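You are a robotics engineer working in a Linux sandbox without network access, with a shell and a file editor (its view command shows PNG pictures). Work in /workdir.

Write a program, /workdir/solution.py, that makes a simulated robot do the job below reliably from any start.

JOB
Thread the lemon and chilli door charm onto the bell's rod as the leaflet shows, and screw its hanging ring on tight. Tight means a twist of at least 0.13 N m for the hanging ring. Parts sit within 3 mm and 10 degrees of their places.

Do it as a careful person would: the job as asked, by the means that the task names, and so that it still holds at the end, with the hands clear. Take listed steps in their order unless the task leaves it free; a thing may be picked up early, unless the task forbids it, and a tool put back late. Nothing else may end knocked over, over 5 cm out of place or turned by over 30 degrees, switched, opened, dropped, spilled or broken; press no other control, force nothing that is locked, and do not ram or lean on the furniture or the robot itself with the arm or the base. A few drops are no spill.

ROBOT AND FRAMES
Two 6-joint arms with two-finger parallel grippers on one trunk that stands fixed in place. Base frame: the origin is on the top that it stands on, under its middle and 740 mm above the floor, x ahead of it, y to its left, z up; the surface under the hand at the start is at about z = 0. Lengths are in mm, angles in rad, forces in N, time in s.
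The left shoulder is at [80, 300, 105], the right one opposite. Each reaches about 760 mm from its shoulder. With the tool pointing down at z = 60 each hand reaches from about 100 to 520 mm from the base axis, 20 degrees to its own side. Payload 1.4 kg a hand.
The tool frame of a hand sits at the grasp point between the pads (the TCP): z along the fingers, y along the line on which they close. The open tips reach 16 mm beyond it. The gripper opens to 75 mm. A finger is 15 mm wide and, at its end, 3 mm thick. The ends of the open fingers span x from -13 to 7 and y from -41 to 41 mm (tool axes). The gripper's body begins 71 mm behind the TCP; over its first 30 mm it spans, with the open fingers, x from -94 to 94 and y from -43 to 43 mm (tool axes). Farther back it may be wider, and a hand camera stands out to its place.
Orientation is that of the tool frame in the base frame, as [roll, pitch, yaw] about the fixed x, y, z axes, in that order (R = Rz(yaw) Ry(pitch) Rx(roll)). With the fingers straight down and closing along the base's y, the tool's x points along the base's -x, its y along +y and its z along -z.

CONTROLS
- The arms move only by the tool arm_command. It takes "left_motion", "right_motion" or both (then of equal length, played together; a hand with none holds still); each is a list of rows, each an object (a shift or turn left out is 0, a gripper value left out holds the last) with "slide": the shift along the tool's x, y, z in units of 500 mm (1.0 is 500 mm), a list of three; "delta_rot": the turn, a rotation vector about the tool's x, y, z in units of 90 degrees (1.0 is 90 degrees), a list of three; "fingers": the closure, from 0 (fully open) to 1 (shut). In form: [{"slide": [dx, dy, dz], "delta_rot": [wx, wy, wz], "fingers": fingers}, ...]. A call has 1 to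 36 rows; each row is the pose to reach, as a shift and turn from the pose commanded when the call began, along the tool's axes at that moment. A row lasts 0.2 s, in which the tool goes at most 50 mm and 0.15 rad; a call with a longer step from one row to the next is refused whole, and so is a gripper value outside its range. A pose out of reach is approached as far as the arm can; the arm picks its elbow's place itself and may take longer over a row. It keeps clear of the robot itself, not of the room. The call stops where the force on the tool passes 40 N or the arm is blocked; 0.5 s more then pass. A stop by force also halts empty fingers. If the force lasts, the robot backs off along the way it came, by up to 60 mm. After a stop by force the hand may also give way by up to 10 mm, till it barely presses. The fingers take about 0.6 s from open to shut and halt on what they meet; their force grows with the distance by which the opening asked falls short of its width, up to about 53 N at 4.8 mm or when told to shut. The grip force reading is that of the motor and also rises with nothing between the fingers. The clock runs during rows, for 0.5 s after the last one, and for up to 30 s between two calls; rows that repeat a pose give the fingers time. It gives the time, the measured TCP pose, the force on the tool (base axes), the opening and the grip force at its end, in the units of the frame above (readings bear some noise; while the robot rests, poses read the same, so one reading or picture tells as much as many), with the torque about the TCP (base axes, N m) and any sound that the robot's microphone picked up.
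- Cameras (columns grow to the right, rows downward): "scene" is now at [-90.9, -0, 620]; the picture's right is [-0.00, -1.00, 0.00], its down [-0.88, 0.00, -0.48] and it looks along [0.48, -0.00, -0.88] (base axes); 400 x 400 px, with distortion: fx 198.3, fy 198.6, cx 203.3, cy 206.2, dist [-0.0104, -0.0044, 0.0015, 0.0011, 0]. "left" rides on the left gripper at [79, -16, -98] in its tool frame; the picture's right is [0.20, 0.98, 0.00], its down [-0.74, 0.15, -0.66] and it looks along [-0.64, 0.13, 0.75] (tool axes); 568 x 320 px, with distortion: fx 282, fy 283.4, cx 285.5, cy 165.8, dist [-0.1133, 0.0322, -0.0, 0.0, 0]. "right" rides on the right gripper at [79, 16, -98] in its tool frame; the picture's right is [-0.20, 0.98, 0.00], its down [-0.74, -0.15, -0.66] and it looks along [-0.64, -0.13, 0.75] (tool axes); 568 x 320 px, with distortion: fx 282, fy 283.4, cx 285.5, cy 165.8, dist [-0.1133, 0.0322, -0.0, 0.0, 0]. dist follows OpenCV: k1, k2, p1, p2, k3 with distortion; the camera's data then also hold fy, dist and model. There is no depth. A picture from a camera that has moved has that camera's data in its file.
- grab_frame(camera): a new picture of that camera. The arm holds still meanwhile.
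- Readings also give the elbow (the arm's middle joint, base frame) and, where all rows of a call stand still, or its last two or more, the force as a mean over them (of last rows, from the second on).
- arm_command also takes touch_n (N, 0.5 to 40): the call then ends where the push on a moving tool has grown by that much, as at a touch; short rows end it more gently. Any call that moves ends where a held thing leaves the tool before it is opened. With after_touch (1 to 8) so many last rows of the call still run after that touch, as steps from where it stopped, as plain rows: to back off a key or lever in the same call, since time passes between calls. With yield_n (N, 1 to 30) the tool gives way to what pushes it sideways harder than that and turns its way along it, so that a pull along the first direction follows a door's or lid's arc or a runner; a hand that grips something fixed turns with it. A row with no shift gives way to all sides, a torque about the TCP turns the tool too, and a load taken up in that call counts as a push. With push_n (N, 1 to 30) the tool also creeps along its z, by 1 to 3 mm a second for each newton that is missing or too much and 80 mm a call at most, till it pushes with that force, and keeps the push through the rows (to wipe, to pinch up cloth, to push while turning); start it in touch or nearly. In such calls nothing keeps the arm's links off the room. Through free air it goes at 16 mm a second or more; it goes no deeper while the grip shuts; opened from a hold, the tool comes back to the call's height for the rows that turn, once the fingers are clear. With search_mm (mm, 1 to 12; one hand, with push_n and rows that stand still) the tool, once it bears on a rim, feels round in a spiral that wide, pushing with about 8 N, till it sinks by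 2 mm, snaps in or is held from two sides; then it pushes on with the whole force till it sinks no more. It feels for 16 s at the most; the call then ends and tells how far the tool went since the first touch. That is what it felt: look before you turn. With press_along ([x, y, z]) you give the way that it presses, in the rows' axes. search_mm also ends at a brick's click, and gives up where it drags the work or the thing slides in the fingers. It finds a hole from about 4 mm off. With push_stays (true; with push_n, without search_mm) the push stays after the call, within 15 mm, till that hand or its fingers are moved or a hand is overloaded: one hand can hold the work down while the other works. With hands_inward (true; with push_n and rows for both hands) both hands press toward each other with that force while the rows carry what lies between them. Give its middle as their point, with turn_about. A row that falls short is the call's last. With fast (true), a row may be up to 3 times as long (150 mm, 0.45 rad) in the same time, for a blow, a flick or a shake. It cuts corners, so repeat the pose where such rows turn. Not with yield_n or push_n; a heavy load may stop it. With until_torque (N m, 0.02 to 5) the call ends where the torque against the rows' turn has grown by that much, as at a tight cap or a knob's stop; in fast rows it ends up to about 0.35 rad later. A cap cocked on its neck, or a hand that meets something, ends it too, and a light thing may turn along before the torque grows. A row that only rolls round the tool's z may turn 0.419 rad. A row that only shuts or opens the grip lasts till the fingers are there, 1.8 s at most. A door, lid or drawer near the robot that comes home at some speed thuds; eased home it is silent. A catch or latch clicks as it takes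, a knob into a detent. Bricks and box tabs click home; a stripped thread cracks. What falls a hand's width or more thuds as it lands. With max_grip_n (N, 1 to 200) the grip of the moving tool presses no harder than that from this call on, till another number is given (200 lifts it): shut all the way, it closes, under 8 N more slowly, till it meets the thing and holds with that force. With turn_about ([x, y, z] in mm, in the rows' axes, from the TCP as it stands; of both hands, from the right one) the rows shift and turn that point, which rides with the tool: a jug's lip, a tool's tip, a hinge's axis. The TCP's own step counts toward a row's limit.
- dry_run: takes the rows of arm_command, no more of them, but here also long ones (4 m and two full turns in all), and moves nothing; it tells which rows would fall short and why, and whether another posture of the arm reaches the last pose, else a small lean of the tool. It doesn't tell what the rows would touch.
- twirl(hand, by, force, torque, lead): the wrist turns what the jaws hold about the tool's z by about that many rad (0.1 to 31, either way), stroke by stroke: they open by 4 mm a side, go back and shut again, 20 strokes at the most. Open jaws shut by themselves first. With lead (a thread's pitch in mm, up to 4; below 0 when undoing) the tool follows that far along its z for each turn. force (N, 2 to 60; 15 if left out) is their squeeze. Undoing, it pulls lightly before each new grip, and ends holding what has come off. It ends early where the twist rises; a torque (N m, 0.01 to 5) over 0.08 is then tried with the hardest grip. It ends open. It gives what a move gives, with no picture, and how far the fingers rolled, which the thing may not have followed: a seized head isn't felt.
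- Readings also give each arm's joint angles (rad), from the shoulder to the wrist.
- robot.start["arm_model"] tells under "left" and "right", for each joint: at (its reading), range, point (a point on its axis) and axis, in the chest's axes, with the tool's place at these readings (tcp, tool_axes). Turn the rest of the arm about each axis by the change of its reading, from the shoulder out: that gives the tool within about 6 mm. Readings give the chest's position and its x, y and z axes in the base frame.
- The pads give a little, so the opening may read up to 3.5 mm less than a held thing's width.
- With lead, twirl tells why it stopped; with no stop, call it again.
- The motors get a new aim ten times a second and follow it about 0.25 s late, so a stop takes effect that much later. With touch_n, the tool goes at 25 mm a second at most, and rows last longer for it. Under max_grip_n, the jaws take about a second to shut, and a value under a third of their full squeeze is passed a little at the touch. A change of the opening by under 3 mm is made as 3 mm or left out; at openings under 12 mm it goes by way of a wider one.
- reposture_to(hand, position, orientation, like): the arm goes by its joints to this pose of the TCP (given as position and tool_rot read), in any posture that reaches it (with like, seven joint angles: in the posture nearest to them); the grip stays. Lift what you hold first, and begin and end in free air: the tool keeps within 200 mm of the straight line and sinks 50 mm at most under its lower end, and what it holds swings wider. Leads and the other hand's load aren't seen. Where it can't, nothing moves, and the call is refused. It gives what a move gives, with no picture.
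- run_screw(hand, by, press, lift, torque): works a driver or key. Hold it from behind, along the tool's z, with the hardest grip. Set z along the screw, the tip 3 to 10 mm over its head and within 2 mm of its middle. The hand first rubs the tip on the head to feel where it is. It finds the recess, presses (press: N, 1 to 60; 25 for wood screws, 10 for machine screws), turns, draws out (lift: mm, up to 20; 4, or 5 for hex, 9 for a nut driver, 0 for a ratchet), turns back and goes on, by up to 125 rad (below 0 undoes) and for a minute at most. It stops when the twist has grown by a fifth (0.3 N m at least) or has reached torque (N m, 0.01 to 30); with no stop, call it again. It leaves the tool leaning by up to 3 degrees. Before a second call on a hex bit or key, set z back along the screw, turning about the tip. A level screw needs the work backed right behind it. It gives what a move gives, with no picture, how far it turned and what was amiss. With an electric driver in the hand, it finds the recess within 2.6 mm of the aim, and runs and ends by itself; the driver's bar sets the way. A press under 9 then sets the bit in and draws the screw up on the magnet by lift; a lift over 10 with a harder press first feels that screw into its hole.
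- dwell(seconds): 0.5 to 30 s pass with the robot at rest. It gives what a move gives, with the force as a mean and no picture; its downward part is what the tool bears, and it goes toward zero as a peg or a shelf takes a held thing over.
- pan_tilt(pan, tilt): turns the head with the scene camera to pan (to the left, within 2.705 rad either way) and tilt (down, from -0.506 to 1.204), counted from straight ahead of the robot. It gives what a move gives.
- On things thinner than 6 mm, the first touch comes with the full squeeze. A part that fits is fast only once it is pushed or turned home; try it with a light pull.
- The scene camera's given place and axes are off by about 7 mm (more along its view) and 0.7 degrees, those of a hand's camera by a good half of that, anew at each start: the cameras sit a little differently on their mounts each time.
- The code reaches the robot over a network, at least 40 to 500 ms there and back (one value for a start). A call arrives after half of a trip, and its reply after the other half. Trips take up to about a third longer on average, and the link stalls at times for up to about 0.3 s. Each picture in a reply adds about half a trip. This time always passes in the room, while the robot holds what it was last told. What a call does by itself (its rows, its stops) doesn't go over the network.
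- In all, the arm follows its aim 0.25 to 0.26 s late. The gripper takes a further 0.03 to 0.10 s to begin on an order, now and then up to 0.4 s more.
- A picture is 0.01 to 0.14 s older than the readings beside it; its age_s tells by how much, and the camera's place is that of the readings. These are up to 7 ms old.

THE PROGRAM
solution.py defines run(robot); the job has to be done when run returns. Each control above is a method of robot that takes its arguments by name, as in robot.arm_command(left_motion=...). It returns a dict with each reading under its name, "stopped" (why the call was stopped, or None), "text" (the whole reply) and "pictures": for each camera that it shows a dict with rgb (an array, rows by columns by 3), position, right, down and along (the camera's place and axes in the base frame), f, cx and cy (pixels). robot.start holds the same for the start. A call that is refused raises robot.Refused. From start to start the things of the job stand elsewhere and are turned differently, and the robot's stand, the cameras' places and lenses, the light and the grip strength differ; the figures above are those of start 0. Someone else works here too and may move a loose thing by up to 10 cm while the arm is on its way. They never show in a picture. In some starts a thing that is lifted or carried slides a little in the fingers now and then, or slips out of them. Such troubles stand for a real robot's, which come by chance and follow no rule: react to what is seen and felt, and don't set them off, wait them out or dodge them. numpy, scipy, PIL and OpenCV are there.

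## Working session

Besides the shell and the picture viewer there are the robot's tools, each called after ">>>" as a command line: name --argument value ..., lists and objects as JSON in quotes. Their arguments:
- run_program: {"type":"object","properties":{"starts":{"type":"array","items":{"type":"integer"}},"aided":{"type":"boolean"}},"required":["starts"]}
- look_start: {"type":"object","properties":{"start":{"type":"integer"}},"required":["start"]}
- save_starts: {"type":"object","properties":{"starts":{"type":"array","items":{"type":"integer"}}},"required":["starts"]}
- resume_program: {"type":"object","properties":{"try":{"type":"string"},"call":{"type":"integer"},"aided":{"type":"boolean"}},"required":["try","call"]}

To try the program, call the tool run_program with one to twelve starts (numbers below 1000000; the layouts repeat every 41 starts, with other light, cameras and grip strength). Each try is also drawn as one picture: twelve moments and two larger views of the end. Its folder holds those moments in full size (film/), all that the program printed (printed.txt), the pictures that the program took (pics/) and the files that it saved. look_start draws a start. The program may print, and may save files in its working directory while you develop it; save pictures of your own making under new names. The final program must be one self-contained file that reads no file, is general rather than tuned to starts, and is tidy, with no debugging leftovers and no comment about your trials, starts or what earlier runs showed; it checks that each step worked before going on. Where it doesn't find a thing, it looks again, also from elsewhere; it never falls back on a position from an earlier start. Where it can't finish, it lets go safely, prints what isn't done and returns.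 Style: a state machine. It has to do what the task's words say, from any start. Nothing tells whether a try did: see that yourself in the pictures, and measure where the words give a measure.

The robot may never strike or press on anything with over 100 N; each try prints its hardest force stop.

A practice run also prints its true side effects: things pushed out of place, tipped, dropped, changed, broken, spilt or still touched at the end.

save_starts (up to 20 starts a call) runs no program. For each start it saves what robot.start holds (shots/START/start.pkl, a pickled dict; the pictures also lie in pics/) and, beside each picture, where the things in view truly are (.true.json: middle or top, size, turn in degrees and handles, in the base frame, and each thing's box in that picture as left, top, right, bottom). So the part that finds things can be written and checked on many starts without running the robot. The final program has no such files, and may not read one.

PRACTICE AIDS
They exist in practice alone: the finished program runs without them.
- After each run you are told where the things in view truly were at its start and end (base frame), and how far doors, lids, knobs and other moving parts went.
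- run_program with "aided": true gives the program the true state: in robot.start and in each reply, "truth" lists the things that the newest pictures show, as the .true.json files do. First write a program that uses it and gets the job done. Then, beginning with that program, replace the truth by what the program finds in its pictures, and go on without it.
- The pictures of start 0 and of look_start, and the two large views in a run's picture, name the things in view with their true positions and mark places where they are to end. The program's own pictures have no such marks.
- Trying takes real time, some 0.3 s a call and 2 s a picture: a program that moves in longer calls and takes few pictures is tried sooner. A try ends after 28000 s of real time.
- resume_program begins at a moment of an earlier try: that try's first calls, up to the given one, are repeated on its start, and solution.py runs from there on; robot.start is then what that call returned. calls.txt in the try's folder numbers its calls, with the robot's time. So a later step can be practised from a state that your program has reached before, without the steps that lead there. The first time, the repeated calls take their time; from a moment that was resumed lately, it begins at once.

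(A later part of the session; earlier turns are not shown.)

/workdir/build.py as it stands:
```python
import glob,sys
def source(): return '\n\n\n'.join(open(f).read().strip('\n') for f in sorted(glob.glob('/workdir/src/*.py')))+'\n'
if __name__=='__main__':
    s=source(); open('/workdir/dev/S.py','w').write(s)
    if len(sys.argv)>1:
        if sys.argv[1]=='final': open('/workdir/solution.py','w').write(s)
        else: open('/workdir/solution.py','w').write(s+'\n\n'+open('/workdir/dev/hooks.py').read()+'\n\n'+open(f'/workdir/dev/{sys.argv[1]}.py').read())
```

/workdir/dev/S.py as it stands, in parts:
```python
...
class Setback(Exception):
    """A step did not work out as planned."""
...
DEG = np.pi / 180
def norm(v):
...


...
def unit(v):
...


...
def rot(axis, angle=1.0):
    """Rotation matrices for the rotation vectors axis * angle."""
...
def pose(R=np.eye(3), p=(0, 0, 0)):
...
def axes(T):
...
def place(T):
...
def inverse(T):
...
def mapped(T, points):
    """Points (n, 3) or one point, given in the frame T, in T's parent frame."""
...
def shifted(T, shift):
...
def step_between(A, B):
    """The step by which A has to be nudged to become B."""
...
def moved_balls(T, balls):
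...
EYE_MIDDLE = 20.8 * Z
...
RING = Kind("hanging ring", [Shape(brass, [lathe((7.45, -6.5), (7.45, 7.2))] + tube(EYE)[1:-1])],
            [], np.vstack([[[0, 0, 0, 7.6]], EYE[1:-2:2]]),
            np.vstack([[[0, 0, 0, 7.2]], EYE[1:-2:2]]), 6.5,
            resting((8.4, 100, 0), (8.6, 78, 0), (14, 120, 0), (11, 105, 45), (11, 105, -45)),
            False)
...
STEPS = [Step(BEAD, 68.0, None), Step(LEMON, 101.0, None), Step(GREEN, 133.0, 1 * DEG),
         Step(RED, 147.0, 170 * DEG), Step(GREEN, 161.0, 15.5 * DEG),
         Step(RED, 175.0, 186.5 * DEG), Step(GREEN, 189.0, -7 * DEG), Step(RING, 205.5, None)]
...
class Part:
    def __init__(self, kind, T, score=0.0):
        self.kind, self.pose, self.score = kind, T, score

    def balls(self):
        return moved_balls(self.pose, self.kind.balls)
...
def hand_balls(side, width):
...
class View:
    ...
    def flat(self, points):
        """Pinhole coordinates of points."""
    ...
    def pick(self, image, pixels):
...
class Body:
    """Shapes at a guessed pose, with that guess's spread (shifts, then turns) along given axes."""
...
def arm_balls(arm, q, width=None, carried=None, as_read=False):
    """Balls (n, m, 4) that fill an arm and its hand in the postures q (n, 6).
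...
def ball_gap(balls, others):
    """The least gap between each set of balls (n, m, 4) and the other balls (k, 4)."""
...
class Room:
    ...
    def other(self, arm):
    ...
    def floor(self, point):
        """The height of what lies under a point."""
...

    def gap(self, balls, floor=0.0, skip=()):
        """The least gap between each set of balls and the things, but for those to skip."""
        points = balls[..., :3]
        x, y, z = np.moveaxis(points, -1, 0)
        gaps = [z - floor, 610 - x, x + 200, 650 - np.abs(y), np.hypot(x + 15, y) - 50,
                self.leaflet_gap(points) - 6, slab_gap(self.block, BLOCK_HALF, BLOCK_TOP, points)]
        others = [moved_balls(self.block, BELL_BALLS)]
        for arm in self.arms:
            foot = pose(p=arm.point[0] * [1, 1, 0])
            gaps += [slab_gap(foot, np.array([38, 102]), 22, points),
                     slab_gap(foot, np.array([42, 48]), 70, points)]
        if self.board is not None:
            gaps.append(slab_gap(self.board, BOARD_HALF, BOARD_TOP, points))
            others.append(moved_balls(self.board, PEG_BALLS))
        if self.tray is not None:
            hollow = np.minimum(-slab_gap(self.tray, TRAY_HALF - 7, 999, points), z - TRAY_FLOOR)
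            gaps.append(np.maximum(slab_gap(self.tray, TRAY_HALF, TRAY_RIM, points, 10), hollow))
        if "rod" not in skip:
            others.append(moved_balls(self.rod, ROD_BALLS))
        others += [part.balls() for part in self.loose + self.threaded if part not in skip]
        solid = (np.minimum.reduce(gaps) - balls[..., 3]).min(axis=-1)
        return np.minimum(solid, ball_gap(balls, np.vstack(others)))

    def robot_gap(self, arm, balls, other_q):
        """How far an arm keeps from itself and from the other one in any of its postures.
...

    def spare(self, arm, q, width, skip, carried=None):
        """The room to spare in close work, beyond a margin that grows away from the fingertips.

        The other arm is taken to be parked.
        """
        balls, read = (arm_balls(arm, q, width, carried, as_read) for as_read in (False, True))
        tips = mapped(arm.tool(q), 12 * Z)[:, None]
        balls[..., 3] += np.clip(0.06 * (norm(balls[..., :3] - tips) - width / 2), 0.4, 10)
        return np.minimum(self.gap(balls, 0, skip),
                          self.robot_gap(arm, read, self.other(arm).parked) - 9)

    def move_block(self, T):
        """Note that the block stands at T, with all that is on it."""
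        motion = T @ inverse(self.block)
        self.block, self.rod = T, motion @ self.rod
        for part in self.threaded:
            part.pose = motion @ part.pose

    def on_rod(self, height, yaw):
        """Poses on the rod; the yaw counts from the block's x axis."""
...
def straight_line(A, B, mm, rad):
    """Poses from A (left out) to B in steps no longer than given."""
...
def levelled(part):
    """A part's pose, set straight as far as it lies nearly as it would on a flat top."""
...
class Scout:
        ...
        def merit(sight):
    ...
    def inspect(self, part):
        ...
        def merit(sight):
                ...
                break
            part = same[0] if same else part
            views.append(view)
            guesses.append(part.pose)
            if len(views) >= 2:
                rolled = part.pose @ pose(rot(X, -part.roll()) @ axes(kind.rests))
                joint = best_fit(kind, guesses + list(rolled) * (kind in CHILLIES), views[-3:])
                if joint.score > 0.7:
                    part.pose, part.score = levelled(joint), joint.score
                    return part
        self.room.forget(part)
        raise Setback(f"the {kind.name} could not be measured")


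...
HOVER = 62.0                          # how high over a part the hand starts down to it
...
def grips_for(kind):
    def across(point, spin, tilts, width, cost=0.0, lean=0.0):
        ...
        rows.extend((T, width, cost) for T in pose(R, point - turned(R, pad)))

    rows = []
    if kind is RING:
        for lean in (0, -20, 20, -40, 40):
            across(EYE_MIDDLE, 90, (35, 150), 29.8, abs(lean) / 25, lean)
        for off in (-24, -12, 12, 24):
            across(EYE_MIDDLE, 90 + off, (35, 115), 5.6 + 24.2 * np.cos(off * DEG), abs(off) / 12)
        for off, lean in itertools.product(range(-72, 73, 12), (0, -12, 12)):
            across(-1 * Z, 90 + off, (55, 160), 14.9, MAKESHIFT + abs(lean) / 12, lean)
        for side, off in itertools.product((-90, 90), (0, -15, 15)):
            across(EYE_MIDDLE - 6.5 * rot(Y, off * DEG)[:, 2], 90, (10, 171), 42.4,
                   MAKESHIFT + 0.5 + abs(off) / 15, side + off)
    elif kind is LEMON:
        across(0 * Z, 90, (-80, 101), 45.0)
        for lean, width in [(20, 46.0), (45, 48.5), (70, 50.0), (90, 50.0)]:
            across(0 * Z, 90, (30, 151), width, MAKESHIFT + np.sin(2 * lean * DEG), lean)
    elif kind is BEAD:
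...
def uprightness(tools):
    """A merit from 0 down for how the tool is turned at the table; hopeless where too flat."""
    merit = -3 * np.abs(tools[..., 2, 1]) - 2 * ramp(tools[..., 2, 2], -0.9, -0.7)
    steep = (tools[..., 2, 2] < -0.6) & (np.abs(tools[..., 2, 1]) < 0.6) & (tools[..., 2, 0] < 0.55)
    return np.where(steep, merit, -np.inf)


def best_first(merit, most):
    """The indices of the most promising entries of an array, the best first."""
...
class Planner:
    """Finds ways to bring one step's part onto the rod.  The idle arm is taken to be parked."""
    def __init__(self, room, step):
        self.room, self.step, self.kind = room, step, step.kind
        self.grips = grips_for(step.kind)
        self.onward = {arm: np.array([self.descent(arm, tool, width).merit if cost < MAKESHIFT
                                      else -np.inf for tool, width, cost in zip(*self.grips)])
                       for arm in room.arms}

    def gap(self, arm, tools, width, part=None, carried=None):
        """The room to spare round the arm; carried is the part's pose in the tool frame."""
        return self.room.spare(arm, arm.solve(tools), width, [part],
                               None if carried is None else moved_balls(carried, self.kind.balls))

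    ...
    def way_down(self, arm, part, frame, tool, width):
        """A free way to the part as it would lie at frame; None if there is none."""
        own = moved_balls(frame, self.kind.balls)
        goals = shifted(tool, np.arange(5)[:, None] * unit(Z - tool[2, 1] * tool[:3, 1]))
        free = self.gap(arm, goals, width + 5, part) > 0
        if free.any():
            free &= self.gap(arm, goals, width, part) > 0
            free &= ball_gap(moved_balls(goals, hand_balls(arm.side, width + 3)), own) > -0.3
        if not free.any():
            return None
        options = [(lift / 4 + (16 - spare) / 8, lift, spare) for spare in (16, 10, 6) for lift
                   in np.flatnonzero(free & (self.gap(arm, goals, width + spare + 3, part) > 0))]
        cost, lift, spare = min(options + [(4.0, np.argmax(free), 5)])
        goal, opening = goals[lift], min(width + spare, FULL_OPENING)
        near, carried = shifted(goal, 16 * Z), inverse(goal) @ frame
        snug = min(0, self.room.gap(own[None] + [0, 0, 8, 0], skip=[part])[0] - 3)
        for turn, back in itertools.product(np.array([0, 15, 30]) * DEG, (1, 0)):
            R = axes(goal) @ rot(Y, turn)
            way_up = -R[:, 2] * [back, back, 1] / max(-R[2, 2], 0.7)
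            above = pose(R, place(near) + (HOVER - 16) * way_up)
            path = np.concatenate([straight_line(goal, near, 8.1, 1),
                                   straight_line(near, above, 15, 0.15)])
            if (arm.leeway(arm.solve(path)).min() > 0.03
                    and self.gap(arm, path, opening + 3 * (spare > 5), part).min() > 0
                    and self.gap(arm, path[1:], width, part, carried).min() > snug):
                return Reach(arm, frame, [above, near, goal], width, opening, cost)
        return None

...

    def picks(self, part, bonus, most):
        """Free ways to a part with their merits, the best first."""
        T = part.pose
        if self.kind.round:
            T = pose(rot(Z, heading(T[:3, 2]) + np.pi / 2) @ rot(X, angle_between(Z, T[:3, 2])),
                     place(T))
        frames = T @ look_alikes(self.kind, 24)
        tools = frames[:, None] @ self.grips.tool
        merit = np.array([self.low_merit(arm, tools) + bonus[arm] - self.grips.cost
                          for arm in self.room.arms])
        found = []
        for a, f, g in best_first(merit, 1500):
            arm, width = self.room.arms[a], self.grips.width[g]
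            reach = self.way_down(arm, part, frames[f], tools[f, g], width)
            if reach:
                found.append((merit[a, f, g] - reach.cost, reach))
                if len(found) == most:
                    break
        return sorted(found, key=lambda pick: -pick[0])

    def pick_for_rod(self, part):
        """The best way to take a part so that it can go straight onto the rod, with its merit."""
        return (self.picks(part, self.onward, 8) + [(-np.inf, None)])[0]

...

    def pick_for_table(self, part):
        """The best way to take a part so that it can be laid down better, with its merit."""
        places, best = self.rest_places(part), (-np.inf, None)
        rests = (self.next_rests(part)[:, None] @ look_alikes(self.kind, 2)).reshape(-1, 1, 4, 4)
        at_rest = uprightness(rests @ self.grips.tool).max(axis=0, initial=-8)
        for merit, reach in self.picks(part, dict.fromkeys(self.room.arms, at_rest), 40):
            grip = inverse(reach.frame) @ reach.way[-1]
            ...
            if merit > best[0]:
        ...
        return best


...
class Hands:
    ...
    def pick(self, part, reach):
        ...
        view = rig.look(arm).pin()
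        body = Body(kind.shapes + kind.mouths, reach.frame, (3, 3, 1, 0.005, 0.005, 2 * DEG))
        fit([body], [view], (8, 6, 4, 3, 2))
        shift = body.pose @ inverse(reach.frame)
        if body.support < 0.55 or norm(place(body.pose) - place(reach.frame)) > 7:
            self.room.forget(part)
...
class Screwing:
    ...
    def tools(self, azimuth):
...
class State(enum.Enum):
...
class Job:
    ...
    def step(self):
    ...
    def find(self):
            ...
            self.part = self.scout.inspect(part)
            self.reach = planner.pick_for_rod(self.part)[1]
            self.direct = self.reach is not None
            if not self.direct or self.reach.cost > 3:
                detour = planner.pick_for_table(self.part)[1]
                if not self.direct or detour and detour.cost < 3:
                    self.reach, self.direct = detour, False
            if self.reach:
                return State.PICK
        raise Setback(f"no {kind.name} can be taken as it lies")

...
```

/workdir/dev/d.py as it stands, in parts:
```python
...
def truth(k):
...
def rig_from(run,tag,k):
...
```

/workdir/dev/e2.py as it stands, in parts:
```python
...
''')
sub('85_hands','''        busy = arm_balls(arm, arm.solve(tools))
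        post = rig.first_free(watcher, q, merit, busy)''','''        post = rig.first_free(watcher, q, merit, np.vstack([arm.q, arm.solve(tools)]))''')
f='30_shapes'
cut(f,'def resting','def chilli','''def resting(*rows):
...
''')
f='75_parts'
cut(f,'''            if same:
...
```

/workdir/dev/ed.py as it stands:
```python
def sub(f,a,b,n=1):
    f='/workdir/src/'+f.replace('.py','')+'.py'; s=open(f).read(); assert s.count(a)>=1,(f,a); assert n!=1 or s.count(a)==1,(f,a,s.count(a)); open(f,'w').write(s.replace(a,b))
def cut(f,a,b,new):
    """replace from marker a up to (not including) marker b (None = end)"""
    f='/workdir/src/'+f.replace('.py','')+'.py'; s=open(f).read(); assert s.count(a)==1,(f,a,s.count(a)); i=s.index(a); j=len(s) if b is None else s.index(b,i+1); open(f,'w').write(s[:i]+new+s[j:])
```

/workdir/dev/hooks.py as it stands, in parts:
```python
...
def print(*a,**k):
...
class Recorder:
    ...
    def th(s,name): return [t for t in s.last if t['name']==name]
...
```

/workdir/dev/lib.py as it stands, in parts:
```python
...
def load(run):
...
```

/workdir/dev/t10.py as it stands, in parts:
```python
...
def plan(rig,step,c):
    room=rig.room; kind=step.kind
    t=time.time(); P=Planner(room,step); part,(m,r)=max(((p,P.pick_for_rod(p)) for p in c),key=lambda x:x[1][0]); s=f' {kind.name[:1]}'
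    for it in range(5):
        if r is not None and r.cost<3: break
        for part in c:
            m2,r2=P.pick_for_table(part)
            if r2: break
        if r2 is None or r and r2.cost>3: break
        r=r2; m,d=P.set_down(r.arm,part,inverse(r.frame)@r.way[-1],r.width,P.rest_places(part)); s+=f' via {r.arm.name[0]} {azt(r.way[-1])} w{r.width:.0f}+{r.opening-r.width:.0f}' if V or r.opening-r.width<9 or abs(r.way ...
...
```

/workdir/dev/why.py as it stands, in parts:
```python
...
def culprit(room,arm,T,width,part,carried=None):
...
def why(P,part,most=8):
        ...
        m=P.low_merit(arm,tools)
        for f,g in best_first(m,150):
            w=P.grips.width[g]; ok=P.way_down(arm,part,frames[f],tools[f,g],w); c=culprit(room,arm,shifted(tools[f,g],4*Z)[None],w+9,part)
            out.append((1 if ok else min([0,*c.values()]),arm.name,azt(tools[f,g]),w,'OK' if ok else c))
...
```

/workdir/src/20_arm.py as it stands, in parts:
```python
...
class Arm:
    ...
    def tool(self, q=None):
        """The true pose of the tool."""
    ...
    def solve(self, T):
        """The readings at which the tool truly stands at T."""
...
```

```bash
cd /workdir/dev; export OMP_NUM_THREADS=1 OPENBLAS_NUM_THREADS=1; cat > u13.py <<'E'
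from views import *
from why import why
import t10,sys
t10.V=1; RP=pickle.load(open('rings.pkl','rb')); RP[179]=shifted(RP[179],[5.5,0,7])
for k in map(int,sys.argv[1:]):
    run=f'035_start{k}'; rig=rig_from(run,min(int(re.findall(r'state_(\d+)',f)[0]) for f in glob.glob(f'../runs/{run}/state_*')),k%41); room=rig.room
    p=Part(RING,RP[k]); room.loose=[p]; room.seen[:]=True; room.threaded=[Part(t.kind,room.on_rod(t.seat,t.yaw or 0)) for t in STEPS[:7]]
    for a in rig.arms: a.q=a.parked
    print(k,'board err',step_between(flat(th(truth(k%41),'lemon board')[0]),room.board)[[0,1,5]],'nut',mapped(inverse(room.board),place(p.pose)).round(),'eye',mapped(inverse(room.board)@p.pose,EYE_MIDDLE).round(),end=' ')
    why(Planner(room,STEPS[7]),p,6)
E
python u13.py 179 182 185 187 | cut -c1-150
```

```text
179 board err [-0.87  0.64  0.01] nut [-29. -75.  17.] eye [-47. -83.  11.] 163 candidates 0 ok
    left az-245 t24 r29 14.9 {'board': -2.2, 'own': -2.8}
    left az-231 t21 r32 14.9 {'board': -2.6, 'own': -5.4}
    left az-245 t14 r29 14.9 {'board': -1.6, 'own': -6.0}
    right az-252 t43 r13 14.9 {'board': -0.1, 'own': -23.1}
    right az-236 t47 r6 14.9 {'block': -0.4, 'own': -32.5}
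    right az-248 t46 r2 14.9 {'block': -3.2, 'own': -37.1}
182 board err [-1.94  0.71  0.  ] nut [95. 50.  6.] eye [101.  30.   3.] 200 candidates 0 ok
    left az-123 t24 r8 29.8 {'floor': -4.2, 'board': -3.7, 'rod': -1.1}
    left az-123 t29 r8 29.8 {'floor': -4.5, 'board': -3.8}
    left az-123 t34 r8 29.8 {'floor': -4.6, 'board': -3.9}
    right az-252 t7 r-10 42.4 {'floor': -3.5, 'board': -1.6, 'rod': -2.6}
    right az-237 t5 r-9 42.4 {'floor': -3.0, 'board': -4.3}
    right az-252 t-3 r-10 42.4 {'floor': -3.1, 'board': -0.9, 'rod': -4.3}
185 board err [-1.2   1.04  0.01] nut [-37. -82.  16.] eye [-22. -96.  10.] 154 candidates 0 ok
    left az-121 t8 r-18 14.9 {'board': -1.1, 'own': -0.6}
    left az-121 t-2 r-18 14.9 {'board': -0.7, 'own': -1.5}
    left az-110 t-26 r-14 14.9 {'board': -1.5, 'rod': -0.8}
    right az-37 t-29 r17 42.4 {'floor': -3.0, 'board': -13.0, 'own': -8.8, 'rod': -4.9}
    right az-26 t-27 r6 42.4 {'board': -3.8, 'own': -14.0, 'rod': -20.0}
    right az-37 t-19 r17 42.4 {'own': -28.3}
187 board err [-1.12  1.48 -0.  ] nut [ 58. -90.   8.] eye [ 78. -84.  10.] 167 candidates 1 ok
    left az5 t-15 r3 42.4 OK
    left az5 t-5 r3 42.4 {}
    left az17 t-5 r-5 42.4 {}
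    right az-46 t-16 r30 29.8 {'floor': -3.1, 'block': -12.3, 'own': -10.5, 'rod': -13.9}
    right az-46 t-21 r30 29.8 {'floor': -3.4, 'block': -19.0, 'rod': -22.9}
    right az-26 t-7 r22 29.8 {'floor': -0.1, 'own': -18.4, 'rod': -27.5}
```

```bash
cd /workdir/dev; export OMP_NUM_THREADS=1 OPENBLAS_NUM_THREADS=1; cat > e3.py <<'E'
from ed import *
f='80_plan'
sub(f,'''itertools.product(range(-72, 73, 12), (0, -12, 12)):
            across(-1 * Z, 90 + off, (55, 160), 14.9''','''itertools.product(range(-72, 73, 12), range(-24, 25, 12)):
            across(-1 * Z, 90 + off, (40, 171), 14.9''')
sub(f,'(tools[..., 2, 0] < 0.55)','(tools[..., 2, 0] < 0.7)')
sub(f,'''        self.grips = grips_for(step.kind)
''','''        self.grips = grips_for(step.kind)
        self.slack = 0.0              # by how much the hand may brush things, for want of room
''')
sub(f,'''        return self.room.spare(arm, arm.solve(tools), width, [part],
                               None if carried is None else moved_balls(carried, self.kind.balls))''','''        carried = None if carried is None else moved_balls(carried, self.kind.balls)
        return self.room.spare(arm, arm.solve(tools), width, [part], carried) + self.slack''')
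cut(f,'''        found = []
        for a, f, g in''','''    def pick_for_rod''','''        found, self.slack = [], slack
        for a, f, g in best_first(merit, 1500):
            arm, width = self.room.arms[a], self.grips.width[g]
            reach = self.way_down(arm, part, frames[f], tools[f, g], width)
            if reach:
                found.append((merit[a, f, g] - reach.cost, reach))
                if len(found) == most:
                    break
        self.slack = 0.0
        return sorted(found, key=lambda pick: -pick[0])

''')
sub(f,'def picks(self, part, bonus, most):','def picks(self, part, bonus, most, slack=0.0):')
sub(f,'def pick_for_table(self, part):','def pick_for_table(self, part, slack):')
sub(f,'at_rest), 40):','at_rest), 40, slack):')
sub('30_shapes','''        self.kind, self.pose, self.score = kind, T, score
''','''        self.kind, self.pose, self.score = kind, T, score
        self.sunk = 0.0               # how much lower than that it seemed to lie
''')
sub('75_parts','''                    part.pose, part.score = levelled(joint), joint.score
''','''                    part.pose, part.score = levelled(joint), joint.score
                    part.sunk = np.clip(self.room.depth_of(part), -2, 3.5)
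                    part.pose = shifted(part.pose, part.sunk * Z)
''')
sub('50_room','''    def gap(self, balls''','''    def depth_of(self, part):
        """How deep a part seems to reach into what it lies on."""
        return max(self.floor(ball[:3]) + ball[3] - ball[2] for ball in part.balls())

    def gap(self, balls''')
sub('85_hands','''        body = Body(kind.shapes + kind.mouths, reach.frame, (3, 3, 1, 0.005, 0.005, 2 * DEG))''','''        body = Body(kind.shapes + kind.mouths, shifted(reach.frame, -0.7 * part.sunk * Z),
                    (3, 3, 1, 0.005, 0.005, 2 * DEG))''')
sub('85_hands','norm(place(body.pose) - place(reach.frame)) > 7','norm(place(body.pose) - place(body.guess)) > 7')
cut('90_job','''            self.reach = planner.pick_for_rod(self.part)[1]''','''        raise Setback(f"no {kind.name} can''','''            self.reach = planner.pick_for_rod(self.part)[1]
            self.direct = self.reach is not None and self.reach.cost < 3
            if self.direct:
                return State.PICK
            for slack in (0, 1.5, 3):
                self.reach = planner.pick_for_table(self.part, slack)[1]
                if self.reach:
                    return State.PICK
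''')
s=open('t10.py').read()
s=s.replace("""            m2,r2=P.pick_for_table(part)
""","""            for sl in(0,1.5,3):
                m2,r2=P.pick_for_table(part,sl)
                if r2: s+=f' SLACK{sl}'*(sl>0); break
""").replace("if r2 is None or r and r2.cost>3: break","if r2 is None: r=None; break")
s=s.replace("    room=rig.room; kind=step.kind\n","    room=rig.room; kind=step.kind\n    for p in c: p.pose=shifted(p.pose,np.clip(room.depth_of(p),-2,3.5)*Z)\n")
open('t10.py','w').write(s)
s=open('u13.py').read().replace("    why(Planner","    print(round(room.depth_of(p),1),t10.plan(rig,STEPS[7],[p])[1])\n    0 and why(Planner"); open('u13.py','w').write(s)
E
python e3.py; cd ..; python build.py; cd dev; python u13.py 179 182 185 187 164 195| cut -c1-200
```

```text
179 board err [-0.87  0.64  0.01] nut [-29. -75.  17.] eye [-47. -83.  11.] 0.4  h NO PLAN
182 board err [-1.94  0.71  0.  ] nut [95. 50.  6.] eye [101.  30.   3.] 1.9  h SLACK3 via l az-137 t27 r-4 w15+5 >az-79 t26 r-7 l az-105 t-0 r-0 w30+16
185 board err [-1.2   1.04  0.01] nut [-37. -82.  16.] eye [-22. -96.  10.] 1.4  h via l az-121 t3 r-18 w15+5 PUT AWAY via l az-37 t31 r17 w42+10 >az0 t-10 r10 l az-90 t-10 r-0 w30+16
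187 board err [-1.12  1.48 -0.  ] nut [ 58. -90.   8.] eye [ 78. -84.  10.] -0.7  h via l az5 t-15 r3 w42+16 PUT AWAY l az-72 t0 r11 w28+16
164 board err [-1.21  1.28  0.01] nut [ 5. 91.  6.] eye [-16.  92.   6.] 2.0  h via l az12 t15 r6 w42+16 >az45 t37 r-10 l az-240 t0 r-0 w30+16
195 board err [ 0.19  1.67 -0.  ] nut [ 97. -21.   7.] eye [95. -1.  8.] 0.7  h via l az-85 t35 r3 w42+16 PUT AWAY l az5 t3 r1 w28+16
```

```bash
cd /workdir/dev; export OMP_NUM_THREADS=1 OPENBLAS_NUM_THREADS=1; python - <<'E'
s=open('why.py').read()
s=s.replace("best_first(m,150)","best_first(m,1500)").replace("ok=P.way_down(arm,part,frames[f],tools[f,g],w); c=culprit(room,arm,shifted(tools[f,g],4*Z)[None],w+9,part)",
"ok=0; G=shifted(tools[f,g],4*Z)[None]; c=culprit(room,arm,G,w+5,part); s=ball_gap(moved_balls(G,hand_balls(arm.side,w+3)),part.balls())[0]; c.update({'self':round(s,1)} if s<-.3 else {})")
open('why.py','w').write(s)
E
sed 's/print(round(room.depth_of.*/p.pose=shifted(p.pose,room.depth_of(p)*Z)/; s/0 and why/why/; s/,p,6)/,p,12)/' u13.py > u14.py; python u14.py 179 182 | cut -c1-150
```

```text
179 board err [-0.87  0.64  0.01] nut [-29. -75.  17.] eye [-47. -83.  11.] 293 candidates 0 ok
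    left az-245 t29 r29 14.9 {'board': -1.1, 'self': np.float64(-0.5)}
    left az-231 t26 r32 14.9 {'board': -1.3, 'own': -1.2, 'self': np.float64(-0.9)}
    left az-245 t19 r29 14.9 {'board': -0.6, 'own': -2.8, 'self': np.float64(-0.4)}
    left az-257 t34 r24 14.9 {'board': -0.6, 'own': -3.0}
    left az-268 t-30 r18 14.9 {'own': -4.6}
    left az-257 t24 r24 14.9 {'board': -0.2, 'own': -4.9}
    right az-257 t44 r24 14.9 {'board': -0.8, 'own': -8.0, 'rod': -7.5}
    right az-268 t50 r18 14.9 {'board': -0.1, 'own': -15.7, 'rod': -6.2}
    right az-240 t51 r17 14.9 {'block': -8.8, 'own': -11.7, 'rod': -16.0}
    right az-252 t48 r13 14.9 {'block': -5.0, 'own': -18.9}
    right az-268 t40 r18 14.9 {'own': -19.8}
    right az-236 t52 r6 14.9 {'block': -10.5, 'own': -26.1}
182 board err [-1.94  0.71  0.  ] nut [95. 50.  6.] eye [101.  30.   3.] 320 candidates 0 ok
    left az-137 t37 r-4 14.9 {'board': -2.1}
    left az-134 t22 r-15 14.9 {'board': -2.5}
    left az-134 t32 r-15 14.9 {'board': -2.5}
    left az-137 t27 r-4 14.9 {'board': -2.6}
    left az-123 t24 r8 29.8 {'floor': -2.0, 'board': -2.6, 'rod': -1.5}
    left az-137 t47 r-4 14.9 {'board': -2.7}
    right az-252 t7 r-10 42.4 {'floor': -1.3, 'board': -0.9, 'rod': -2.5}
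    right az-237 t5 r-9 42.4 {'floor': -0.8, 'board': -2.6}
    right az-237 t45 r-9 42.4 {'floor': -2.8, 'block': -2.6, 'board': -2.8}
    right az-237 t35 r-9 42.4 {'floor': -2.6, 'board': -3.0, 'rod': -2.4}
    right az-188 t-5 r9 14.9 {'board': -3.2, 'self': np.float64(-0.9)}
    right az-237 t-5 r-9 42.4 {'floor': -0.8, 'board': -3.3}
```

```bash
cd /workdir/dev; export OMP_NUM_THREADS=1 OPENBLAS_NUM_THREADS=1; cat > e4.py <<'E'
from ed import *
cut('50_room','''    def spare(self''','''    def move_block''','''    def spare(self, arm, q, width, skip, carried=None, slack=0.0):
        """The room to spare in close work, beyond a margin that grows away from the fingertips.

        Slack from 0 to 1 narrows the margin, till the fingertips may brush things.  The other
        arm is taken to be parked.
        """
        balls, read = (arm_balls(arm, q, width, carried, as_read) for as_read in (False, True))
        tips = mapped(arm.tool(q), 12 * Z)[:, None]
        margin = np.clip(0.06 * (norm(balls[..., :3] - tips) - width / 2), 0.4, 10)
        balls[..., 3] += margin - slack * (0.4 * margin + 2)
        return np.minimum(self.gap(balls, -slack, skip),
                          self.robot_gap(arm, read, self.other(arm).parked) - 9 + 6 * slack)

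''')
f='80_plan'
sub(f,'[part], carried) + self.slack','[part], carried, self.slack)')
sub(f,'# by how much the hand may brush things, for want of room','# how far the margins are narrowed, for want of room')
sub(f,'''            free &= ball_gap(moved_balls(goals, hand_balls(arm.side, width + 3)), own) > -0.3''','''            fingers = moved_balls(goals, hand_balls(arm.side, width + 3))
            free &= ball_gap(fingers, own) > -0.3 - 1.5 * self.slack''')
cut(f,'''        for turn, back in''','''            path = np.concatenate([straight_line(goal''','''        outward = unit((place(goal) - arm.point[0]) * [1, 1, 0])
        for turn, way in itertools.product(np.array([0, 15, 30]) * DEG, range(3)):
            R = axes(goal) @ rot(Y, turn)
            way_up = [-R[:, 2] / max(-R[2, 2], 0.7), Z, Z + 0.6 * outward][way]
            above = pose(R, place(near) + (HOVER - 16) * way_up)
''')
sub('90_job','(0, 1.5, 3)','(0, 0.35, 0.7, 1)')
s=open('t10.py').read().replace('(0,1.5,3)','(0,.35,.7,1)'); open('t10.py','w').write(s)
E
python e4.py; cd ..; python build.py; cd dev; python u13.py 179 182 185 | cut -c1-200; sed -n 1,62p ../src/88_ring.py
```

```text
179 board err [-0.87  0.64  0.01] nut [-29. -75.  17.] eye [-47. -83.  11.] 0.4  h SLACK0.7 via l az-257 t24 r24 w15+5 PUT AWAY l az-229 t-19 r-17 w28+16
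182 board err [-1.94  0.71  0.  ] nut [95. 50.  6.] eye [101.  30.   3.] 1.9  h SLACK0.7 via r az-252 t7 r-10 w42+10 >az60 t10 r-10 r az-210 t0 r-0 w30+16
185 board err [-1.2   1.04  0.01] nut [-37. -82.  16.] eye [-22. -96.  10.] 1.4  h via l az-121 t3 r-18 w15+5 PUT AWAY via l az-37 t31 r17 w42+10 >az0 t-10 r10 l az-90 t-10 r-0 w30+16
# ------------------------------------------------------------------------------ screwing

class Screwing:
    """Turns the threaded ring by its eye, up to a quarter of a turn at a stroke.

    The bell stands loose in the block.  Once the ring is seated, the whole charm turns with it,
    unless the bell is pressed down hard enough to hold against the twist.
    """

    TILT, OPENING, SWEEP = 50 * DEG, 45.0, 45 * DEG
    PAD = np.array([0, 0, 7.0])       # deep enough for the eye's rim not to roll off the fingers
    LIGHT_N, HARDEST_GRIP_N = 2.5, 200

    def __init__(self, rig):
        self.rig, self.room = rig, rig.room
        self.arm, self.middle = self.best_stand()
        self.azimuth = None           # the hand's, while it is at the ring
        self.idle_twist = []          # what the arm's friction alone makes the twist read
        self.run = 0.0                # how far the ring has been screwed on

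    @property
    def ring(self):
        return self.room.threaded[-1]

    @property
    def chilli(self):
        return self.room.threaded[-2]

    def eye(self):
        return mapped(self.ring.pose, EYE_MIDDLE)

    def tools(self, azimuth):
        R = tool_axes(azimuth, self.TILT)
        return pose(R, self.eye() - turned(R, self.PAD))

    def commands(self, arm, azimuth, push):
        return arm.pushing(arm.solve(self.tools(azimuth)), self.eye(), np.multiply.outer(push, -Z))

    def best_stand(self):
        """The arm, and the azimuth round which its strokes have the most room."""
        options = []
        for arm, aside in itertools.product(self.room.arms, np.arange(-20, 21, 10) * DEG):
            middle = heading(self.eye() - arm.point[0]) + aside
            azimuth = middle + np.linspace(-1.15, 1.15, 7) * self.SWEEP
            q = arm.solve(self.tools(azimuth))
            if self.room.spare(arm, q, self.OPENING, [self.ring]).min() > 0:
                pressing = self.commands(arm, azimuth, np.full(7, 16.0))
                merit = ease(arm, q).min() + ease(arm, pressing, -1).min() - abs(aside)
                options.append((merit, arm, middle))
        merit, arm, middle = max(options, key=lambda option: option[0], default=(-np.inf, 0, 0))
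        if not np.isfinite(merit):
            raise Setback("neither hand has room to turn the ring")
        return arm, middle

    def go_to(self, azimuth, shake=0.0):
        """Bring the open fingers round the ring's eye, from the given side."""
        rig, arm = self.rig, self.arm
        if not arm.way_out:
            rig.park(self.room.other(arm))
            rig.set_opening(arm, self.OPENING)
            rig.travel(arm, arm.solve(self.stand_off(azimuth)), shake=0)
            self.azimuth = azimuth
```

```bash
cd /workdir && ls && wc -l src/* && cat mk.sh && cat dev/x.py && ls runs | tail -15
```

```text
build.py
dev
mk.sh
pics
runs
shots
solution.py
src
src_bak6
start0
    25 src/00_head.py
   119 src/10_geom.py
   127 src/20_arm.py
   294 src/30_shapes.py
   220 src/40_vision.py
   234 src/50_room.py
   131 src/60_rig.py
   206 src/70_survey.py
   267 src/75_parts.py
   246 src/80_plan.py
   228 src/85_hands.py
   138 src/88_ring.py
   273 src/90_job.py
  2508 total
#!/bin/sh
# dev build; optional argument: the RESUME tuple
cd /workdir; { echo "RESUME=${1:-None}"; tail -n +2 dev/j.py; } > dev/jr.py; python build.py jr; python -c "import solution"
job.count=7; job.MOST_SETBACKS=4
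def lu():
    a=job.reach.arm; d=job.planner.descent(a,inverse(a.grasp),job.reach.width,.01)
    return State.LAY_DOWN if d.top is None else State.DONE
job.line_up=lu
032_start143
032_start146
032_start151
032_start157
032_start158
033_start0
034_start158
035_start164
035_start170
035_start171
035_start179
035_start182
035_start185
035_start187
035_start195
```

```bash
cd /workdir && cat src/00_head.py src/10_geom.py src/20_arm.py
```

```text
"""Thread the lemon and chilli door charm onto the bell's rod and screw its ring on tight.

The program is a state machine (class Job).  It finds the things in the pictures by fitting
their outlines, calibrates both arms on the threading block, and then takes each part in the
leaflet's order.  One hand threads the part while the other hand's camera watches the rod.

Lengths are in mm and angles in rad.  Poses are 4 x 4 matrices in the base frame.
"""
import contextlib
import enum
import itertools
from collections import namedtuple
from dataclasses import dataclass

import cv2
import numpy as np
from scipy.linalg import block_diag
from scipy.optimize import least_squares
from scipy.sparse.csgraph import dijkstra
from scipy.spatial.distance import cdist
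from scipy.spatial.transform import Rotation


class Setback(Exception):
    """A step did not work out as planned."""
# ------------------------------------------------------------------------------ geometry

X, Y, Z = np.eye(3)
DEG = np.pi / 180


def norm(v):
    return np.linalg.norm(v, axis=-1)


def dot(a, b):
    return np.sum(a * b, axis=-1)


def unit(v):
    return v / np.maximum(norm(v), 1e-12)[..., None]


def wrap(angle):
    return (angle + np.pi) % (2 * np.pi) - np.pi


def rot(axis, angle=1.0):
    """Rotation matrices for the rotation vectors axis * angle."""
    v = np.asarray(axis, float) * np.asarray(angle, float)[..., None]
    return Rotation.from_rotvec(v.reshape(-1, 3)).as_matrix().reshape(v.shape + (3,))


def rotvec(R):
    return Rotation.from_matrix(R.reshape(-1, 3, 3)).as_rotvec().reshape(R.shape[:-1])


def turned(R, v):
    return (R @ np.asarray(v, float)[..., None])[..., 0]


def angle_about(axis, a, b):
    """The turn about the axis that takes direction a toward direction b."""
    return np.arctan2(dot(axis, np.cross(a, b)), dot(a, b) - dot(a, axis) * dot(b, axis))


def angle_between(a, b):
    return np.arctan2(norm(np.cross(a, b)), dot(a, b))


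def swing(a, b):
    """The least rotation that takes direction a to direction b."""
    return rot(unit(np.cross(a, b)), angle_between(a, b))


def heading(v):
    return np.arctan2(v[..., 1], v[..., 0])


def pose(R=np.eye(3), p=(0, 0, 0)):
    R, p = np.asarray(R, float), np.asarray(p, float)
    T = np.zeros(np.broadcast_shapes(R.shape[:-2], p.shape[:-1]) + (4, 4))
    T[..., :3, :3], T[..., :3, 3], T[..., 3, 3] = R, p, 1
    return T


def pose_from_axes(axes, p):
    u, _, v = np.linalg.svd(np.array(axes, float).T)
    return pose(u @ v, p)


def axes(T):
    return T[..., :3, :3]


def place(T):
    return T[..., :3, 3]


def inverse(T):
    back = np.swapaxes(axes(T), -1, -2)
    return pose(back, -turned(back, place(T)))


def mapped(T, points):
    """Points (n, 3) or one point, given in the frame T, in T's parent frame."""
    points = np.asarray(points, float)
    if points.ndim == 1:
        return turned(axes(T), points) + place(T)
    return points @ np.swapaxes(axes(T), -1, -2) + place(T)[..., None, :]


def shifted(T, shift):
    return pose(axes(T), place(T) + shift)


def nudged(T, step):
    """T shifted by step[:3] and turned about its own origin by step[3:]."""
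    return pose(rot(step[..., 3:]) @ axes(T), place(T) + step[..., :3])


def step_between(A, B):
    """The step by which A has to be nudged to become B."""
    turn = rotvec(axes(B) @ np.swapaxes(axes(A), -1, -2))
    return np.concatenate([place(B) - place(A), turn], axis=-1)


def about(point, R):
    """The motion that turns by R about a point."""
    return pose(R, point - turned(R, point))


def tool_axes(azimuth, tilt):
    """Fingers down, then tilted toward the azimuth; they close along a level line."""
    return rot(Z, azimuth) @ rot(-Y, tilt) @ np.diag([-1.0, 1.0, -1.0])


def grid(*ranges):
    """All combinations of the ranges' values, as one flat array for each range."""
    return [values.ravel() for values in np.meshgrid(*ranges, indexing="ij")]


def ramp(value, zero, one):
    return np.clip((value - zero) / (one - zero), 0, 1)
# ------------------------------------------------------------------------------ arm model

JOINTS = [0, 1, 3, 4, 5, 6]          # the third of the seven joint readings is a dummy
FULL_OPENING = 75.0


class Arm:
    """Kinematics of one arm, as the motors read it and as it truly stands.

    Joint angles q are always the motors' readings.  The calibration holds the joints' zero
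    errors (6), the camera's mounting error (6) and the tool's error in the home posture (3).
    """

    HOME = np.array([0.007, 0.45, 1.3, 1.41, 1.566, 0.005])
    SPREAD = np.r_[np.array([0.6, 0.4, 0.4, 3.0, 1.5, 3.5]) * DEG,
                   [3.5] * 3, [0.4 * DEG] * 3, [1.5] * 3]
    SAG_PER_NM = np.array([0, 0.025, 0.015, 0.2, 0.1, 0.2]) * DEG
    PLAY = np.array([0, 0.05, 0.1, 0.2, 0.17, 0.1]) * DEG
    STIFFNESS = np.array([80.0, 80, 80, 10, 10, 10])             # N m for a rad of lag
    LINK_KG = np.array([0, 1.3, 1.0, 0.45, 0.4, 0.6])

    def __init__(self, name, start):
        self.name, self.side = name, 1 if name == "left" else -1
        model, chest = start["arm_model"][name], np.array(start["chest position"])
        self.zero = np.array(model["at"])[JOINTS]
        self.limits = np.array(model["range"])[JOINTS]
        self.point = np.array(model["point"])[JOINTS] + chest
        self.axis = unit(np.array(model["axis"])[JOINTS])
        self.flange = pose_from_axes(model["tool_axes"], model["tcp"] + chest)
        p = self.point
        stretched = self.zero[2] - angle_about(self.axis[1], p[2] - p[1], p[3] - p[2])
        self.limits[2, 0] = stretched + 0.15           # keeps off the elbow's singularity
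        self.limits[4] += [0.2, -0.2]                  # and off the wrist's
        self.wrist = p[4] + self.axis[4] * dot(p[5] - p[4], self.axis[4])
        self.mass_at = np.array([p[0], (p[1] + p[2]) / 2, (p[2] + p[3]) / 2, (p[3] + p[4]) / 2,
                                 p[5], mapped(self.flange, [-35, 0, -90])])
        self.note(start)
        self.mount = inverse(self.read) @ camera_pose(start["pictures"][name])
        self.aim = self.read                           # the pose last commanded
        self.set_calibration(np.zeros(15))
        outward = 50 * DEG * self.side
        spot = p[0] * [1, 1, 0] + turned(rot(Z, outward), [250, 0, 170])
        self.parked = self.solve(pose(tool_axes(outward, 25 * DEG), spot))
        self.load = None                               # the part in the fingers
        self.grasp = None                              # its pose in the tool frame
        self.held_width = None                         # the opening as it read when it was gripped
        self.way_out = []                              # poses that lead out of close quarters

    def note(self, reply):
        R = Rotation.from_euler("xyz", reply[self.name + "_tool_rot"]).as_matrix()
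        self.read = pose(R, reply[self.name + "_position"])
        self.q = self.angles(self.read)
        self.width = reply[self.name + "_width"]
        self.force = np.array(reply[self.name + "_wrist_force"])
        self.torque = np.array(reply[self.name + "_wrist_torque"])

    def links(self, q):
        """The motion of each link from the model's posture to q."""
        motions = about(self.point, rot(self.axis, q - self.zero))
        for j in range(1, 6):
            motions[..., j, :, :] = motions[..., j - 1, :, :] @ motions[..., j, :, :]
        return motions

    def reading(self, q):
        return self.links(q)[..., 5, :, :] @ self.flange

    def angles(self, T):
        """The joint angles for a read pose; out of reach, the elbow's is beyond its limit."""
        p, a, n = self.point, self.axis, self.axis[1]
        G = T @ inverse(self.flange)
        wrist = mapped(G, self.wrist) - p[0]
        d1 = angle_about(a[0], self.wrist - p[0], wrist)
        R, wrist = rot(a[0], -d1) @ axes(G), p[0] + turned(rot(a[0], -d1), wrist)
        last = turned(R, a[5])
        pitch = angle_about(n, np.cross(n, a[5]), np.cross(n, last))
        d5 = angle_about(a[4], a[5], turned(rot(n, -pitch), last))
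        d6 = angle_about(a[5], n, turned(rot(a[4], -d5) @ rot(n, -pitch) @ R, n))
        span = wrist + turned(rot(n, pitch), p[3] - self.wrist) - p[1]
        upper, fore = p[2] - p[1], p[3] - p[2]
        cos = (dot(span, span) - upper @ upper - fore @ fore) / (2 * norm(upper) * norm(fore))
        d3 = np.arccos(np.clip(cos, -1, 1)) - angle_about(n, upper, fore)
        d2 = angle_about(n, upper + turned(rot(n, d3), fore), span)
        return wrap(self.zero + np.stack([d1, d2, d3, pitch - d2 - d3, d5, d6], axis=-1))

    def leeway(self, q):
        """The least angle between a joint and its limit."""
        return np.minimum(q - self.limits[:, 0], self.limits[:, 1] - q).min(axis=-1)

    def sag(self, q):
        """How far the joints give under the arm's own weight, unseen by the motors."""
        links = self.links(q)
        R, t = axes(links), place(links)
        weight = -9.81e-3 * self.LINK_KG[:, None] * Z
        beyond = np.triu(np.ones((6, 6)))
        moment = beyond @ np.cross(turned(R, self.mass_at) + t, weight)
        moment -= np.cross(turned(R, self.point) + t, beyond @ weight)
        torque = dot(turned(R, self.axis), moment)
        return self.SAG_PER_NM * torque + self.PLAY * np.tanh(torque / 0.15)

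    def set_calibration(self, values):
        self.calibration, self.offset = values, values[:6]
        drift = place(self.reading(self.HOME + self.offset) - self.reading(self.HOME))
        self.base = pose(p=values[12:] - drift)
        self.lens = self.mount @ pose(rot(values[9:12]), values[6:9])

    def true_links(self, q):
        return self.base @ self.links(q + self.offset + self.sag(q))

    def tool(self, q=None):
        """The true pose of the tool."""
        return self.true_links(self.q if q is None else q)[..., 5, :, :] @ self.flange

    def solve(self, T):
        """The readings at which the tool truly stands at T."""
        q = self.angles(inverse(self.base) @ T) - self.offset
        return q - self.sag(q)

    def pushing(self, q, point, force):
        """The command under which the soft arm, held at q, exerts a force at a point."""
        links = self.true_links(q)
        lever = point - turned(axes(links), self.point) - place(links)
        torque = dot(turned(axes(links), self.axis), np.cross(lever, force[..., None, :])) / 1000
        return q + torque / self.STIFFNESS


def camera_pose(picture):
    return pose_from_axes([picture[k] for k in ("right", "down", "along")], picture["position"])
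```

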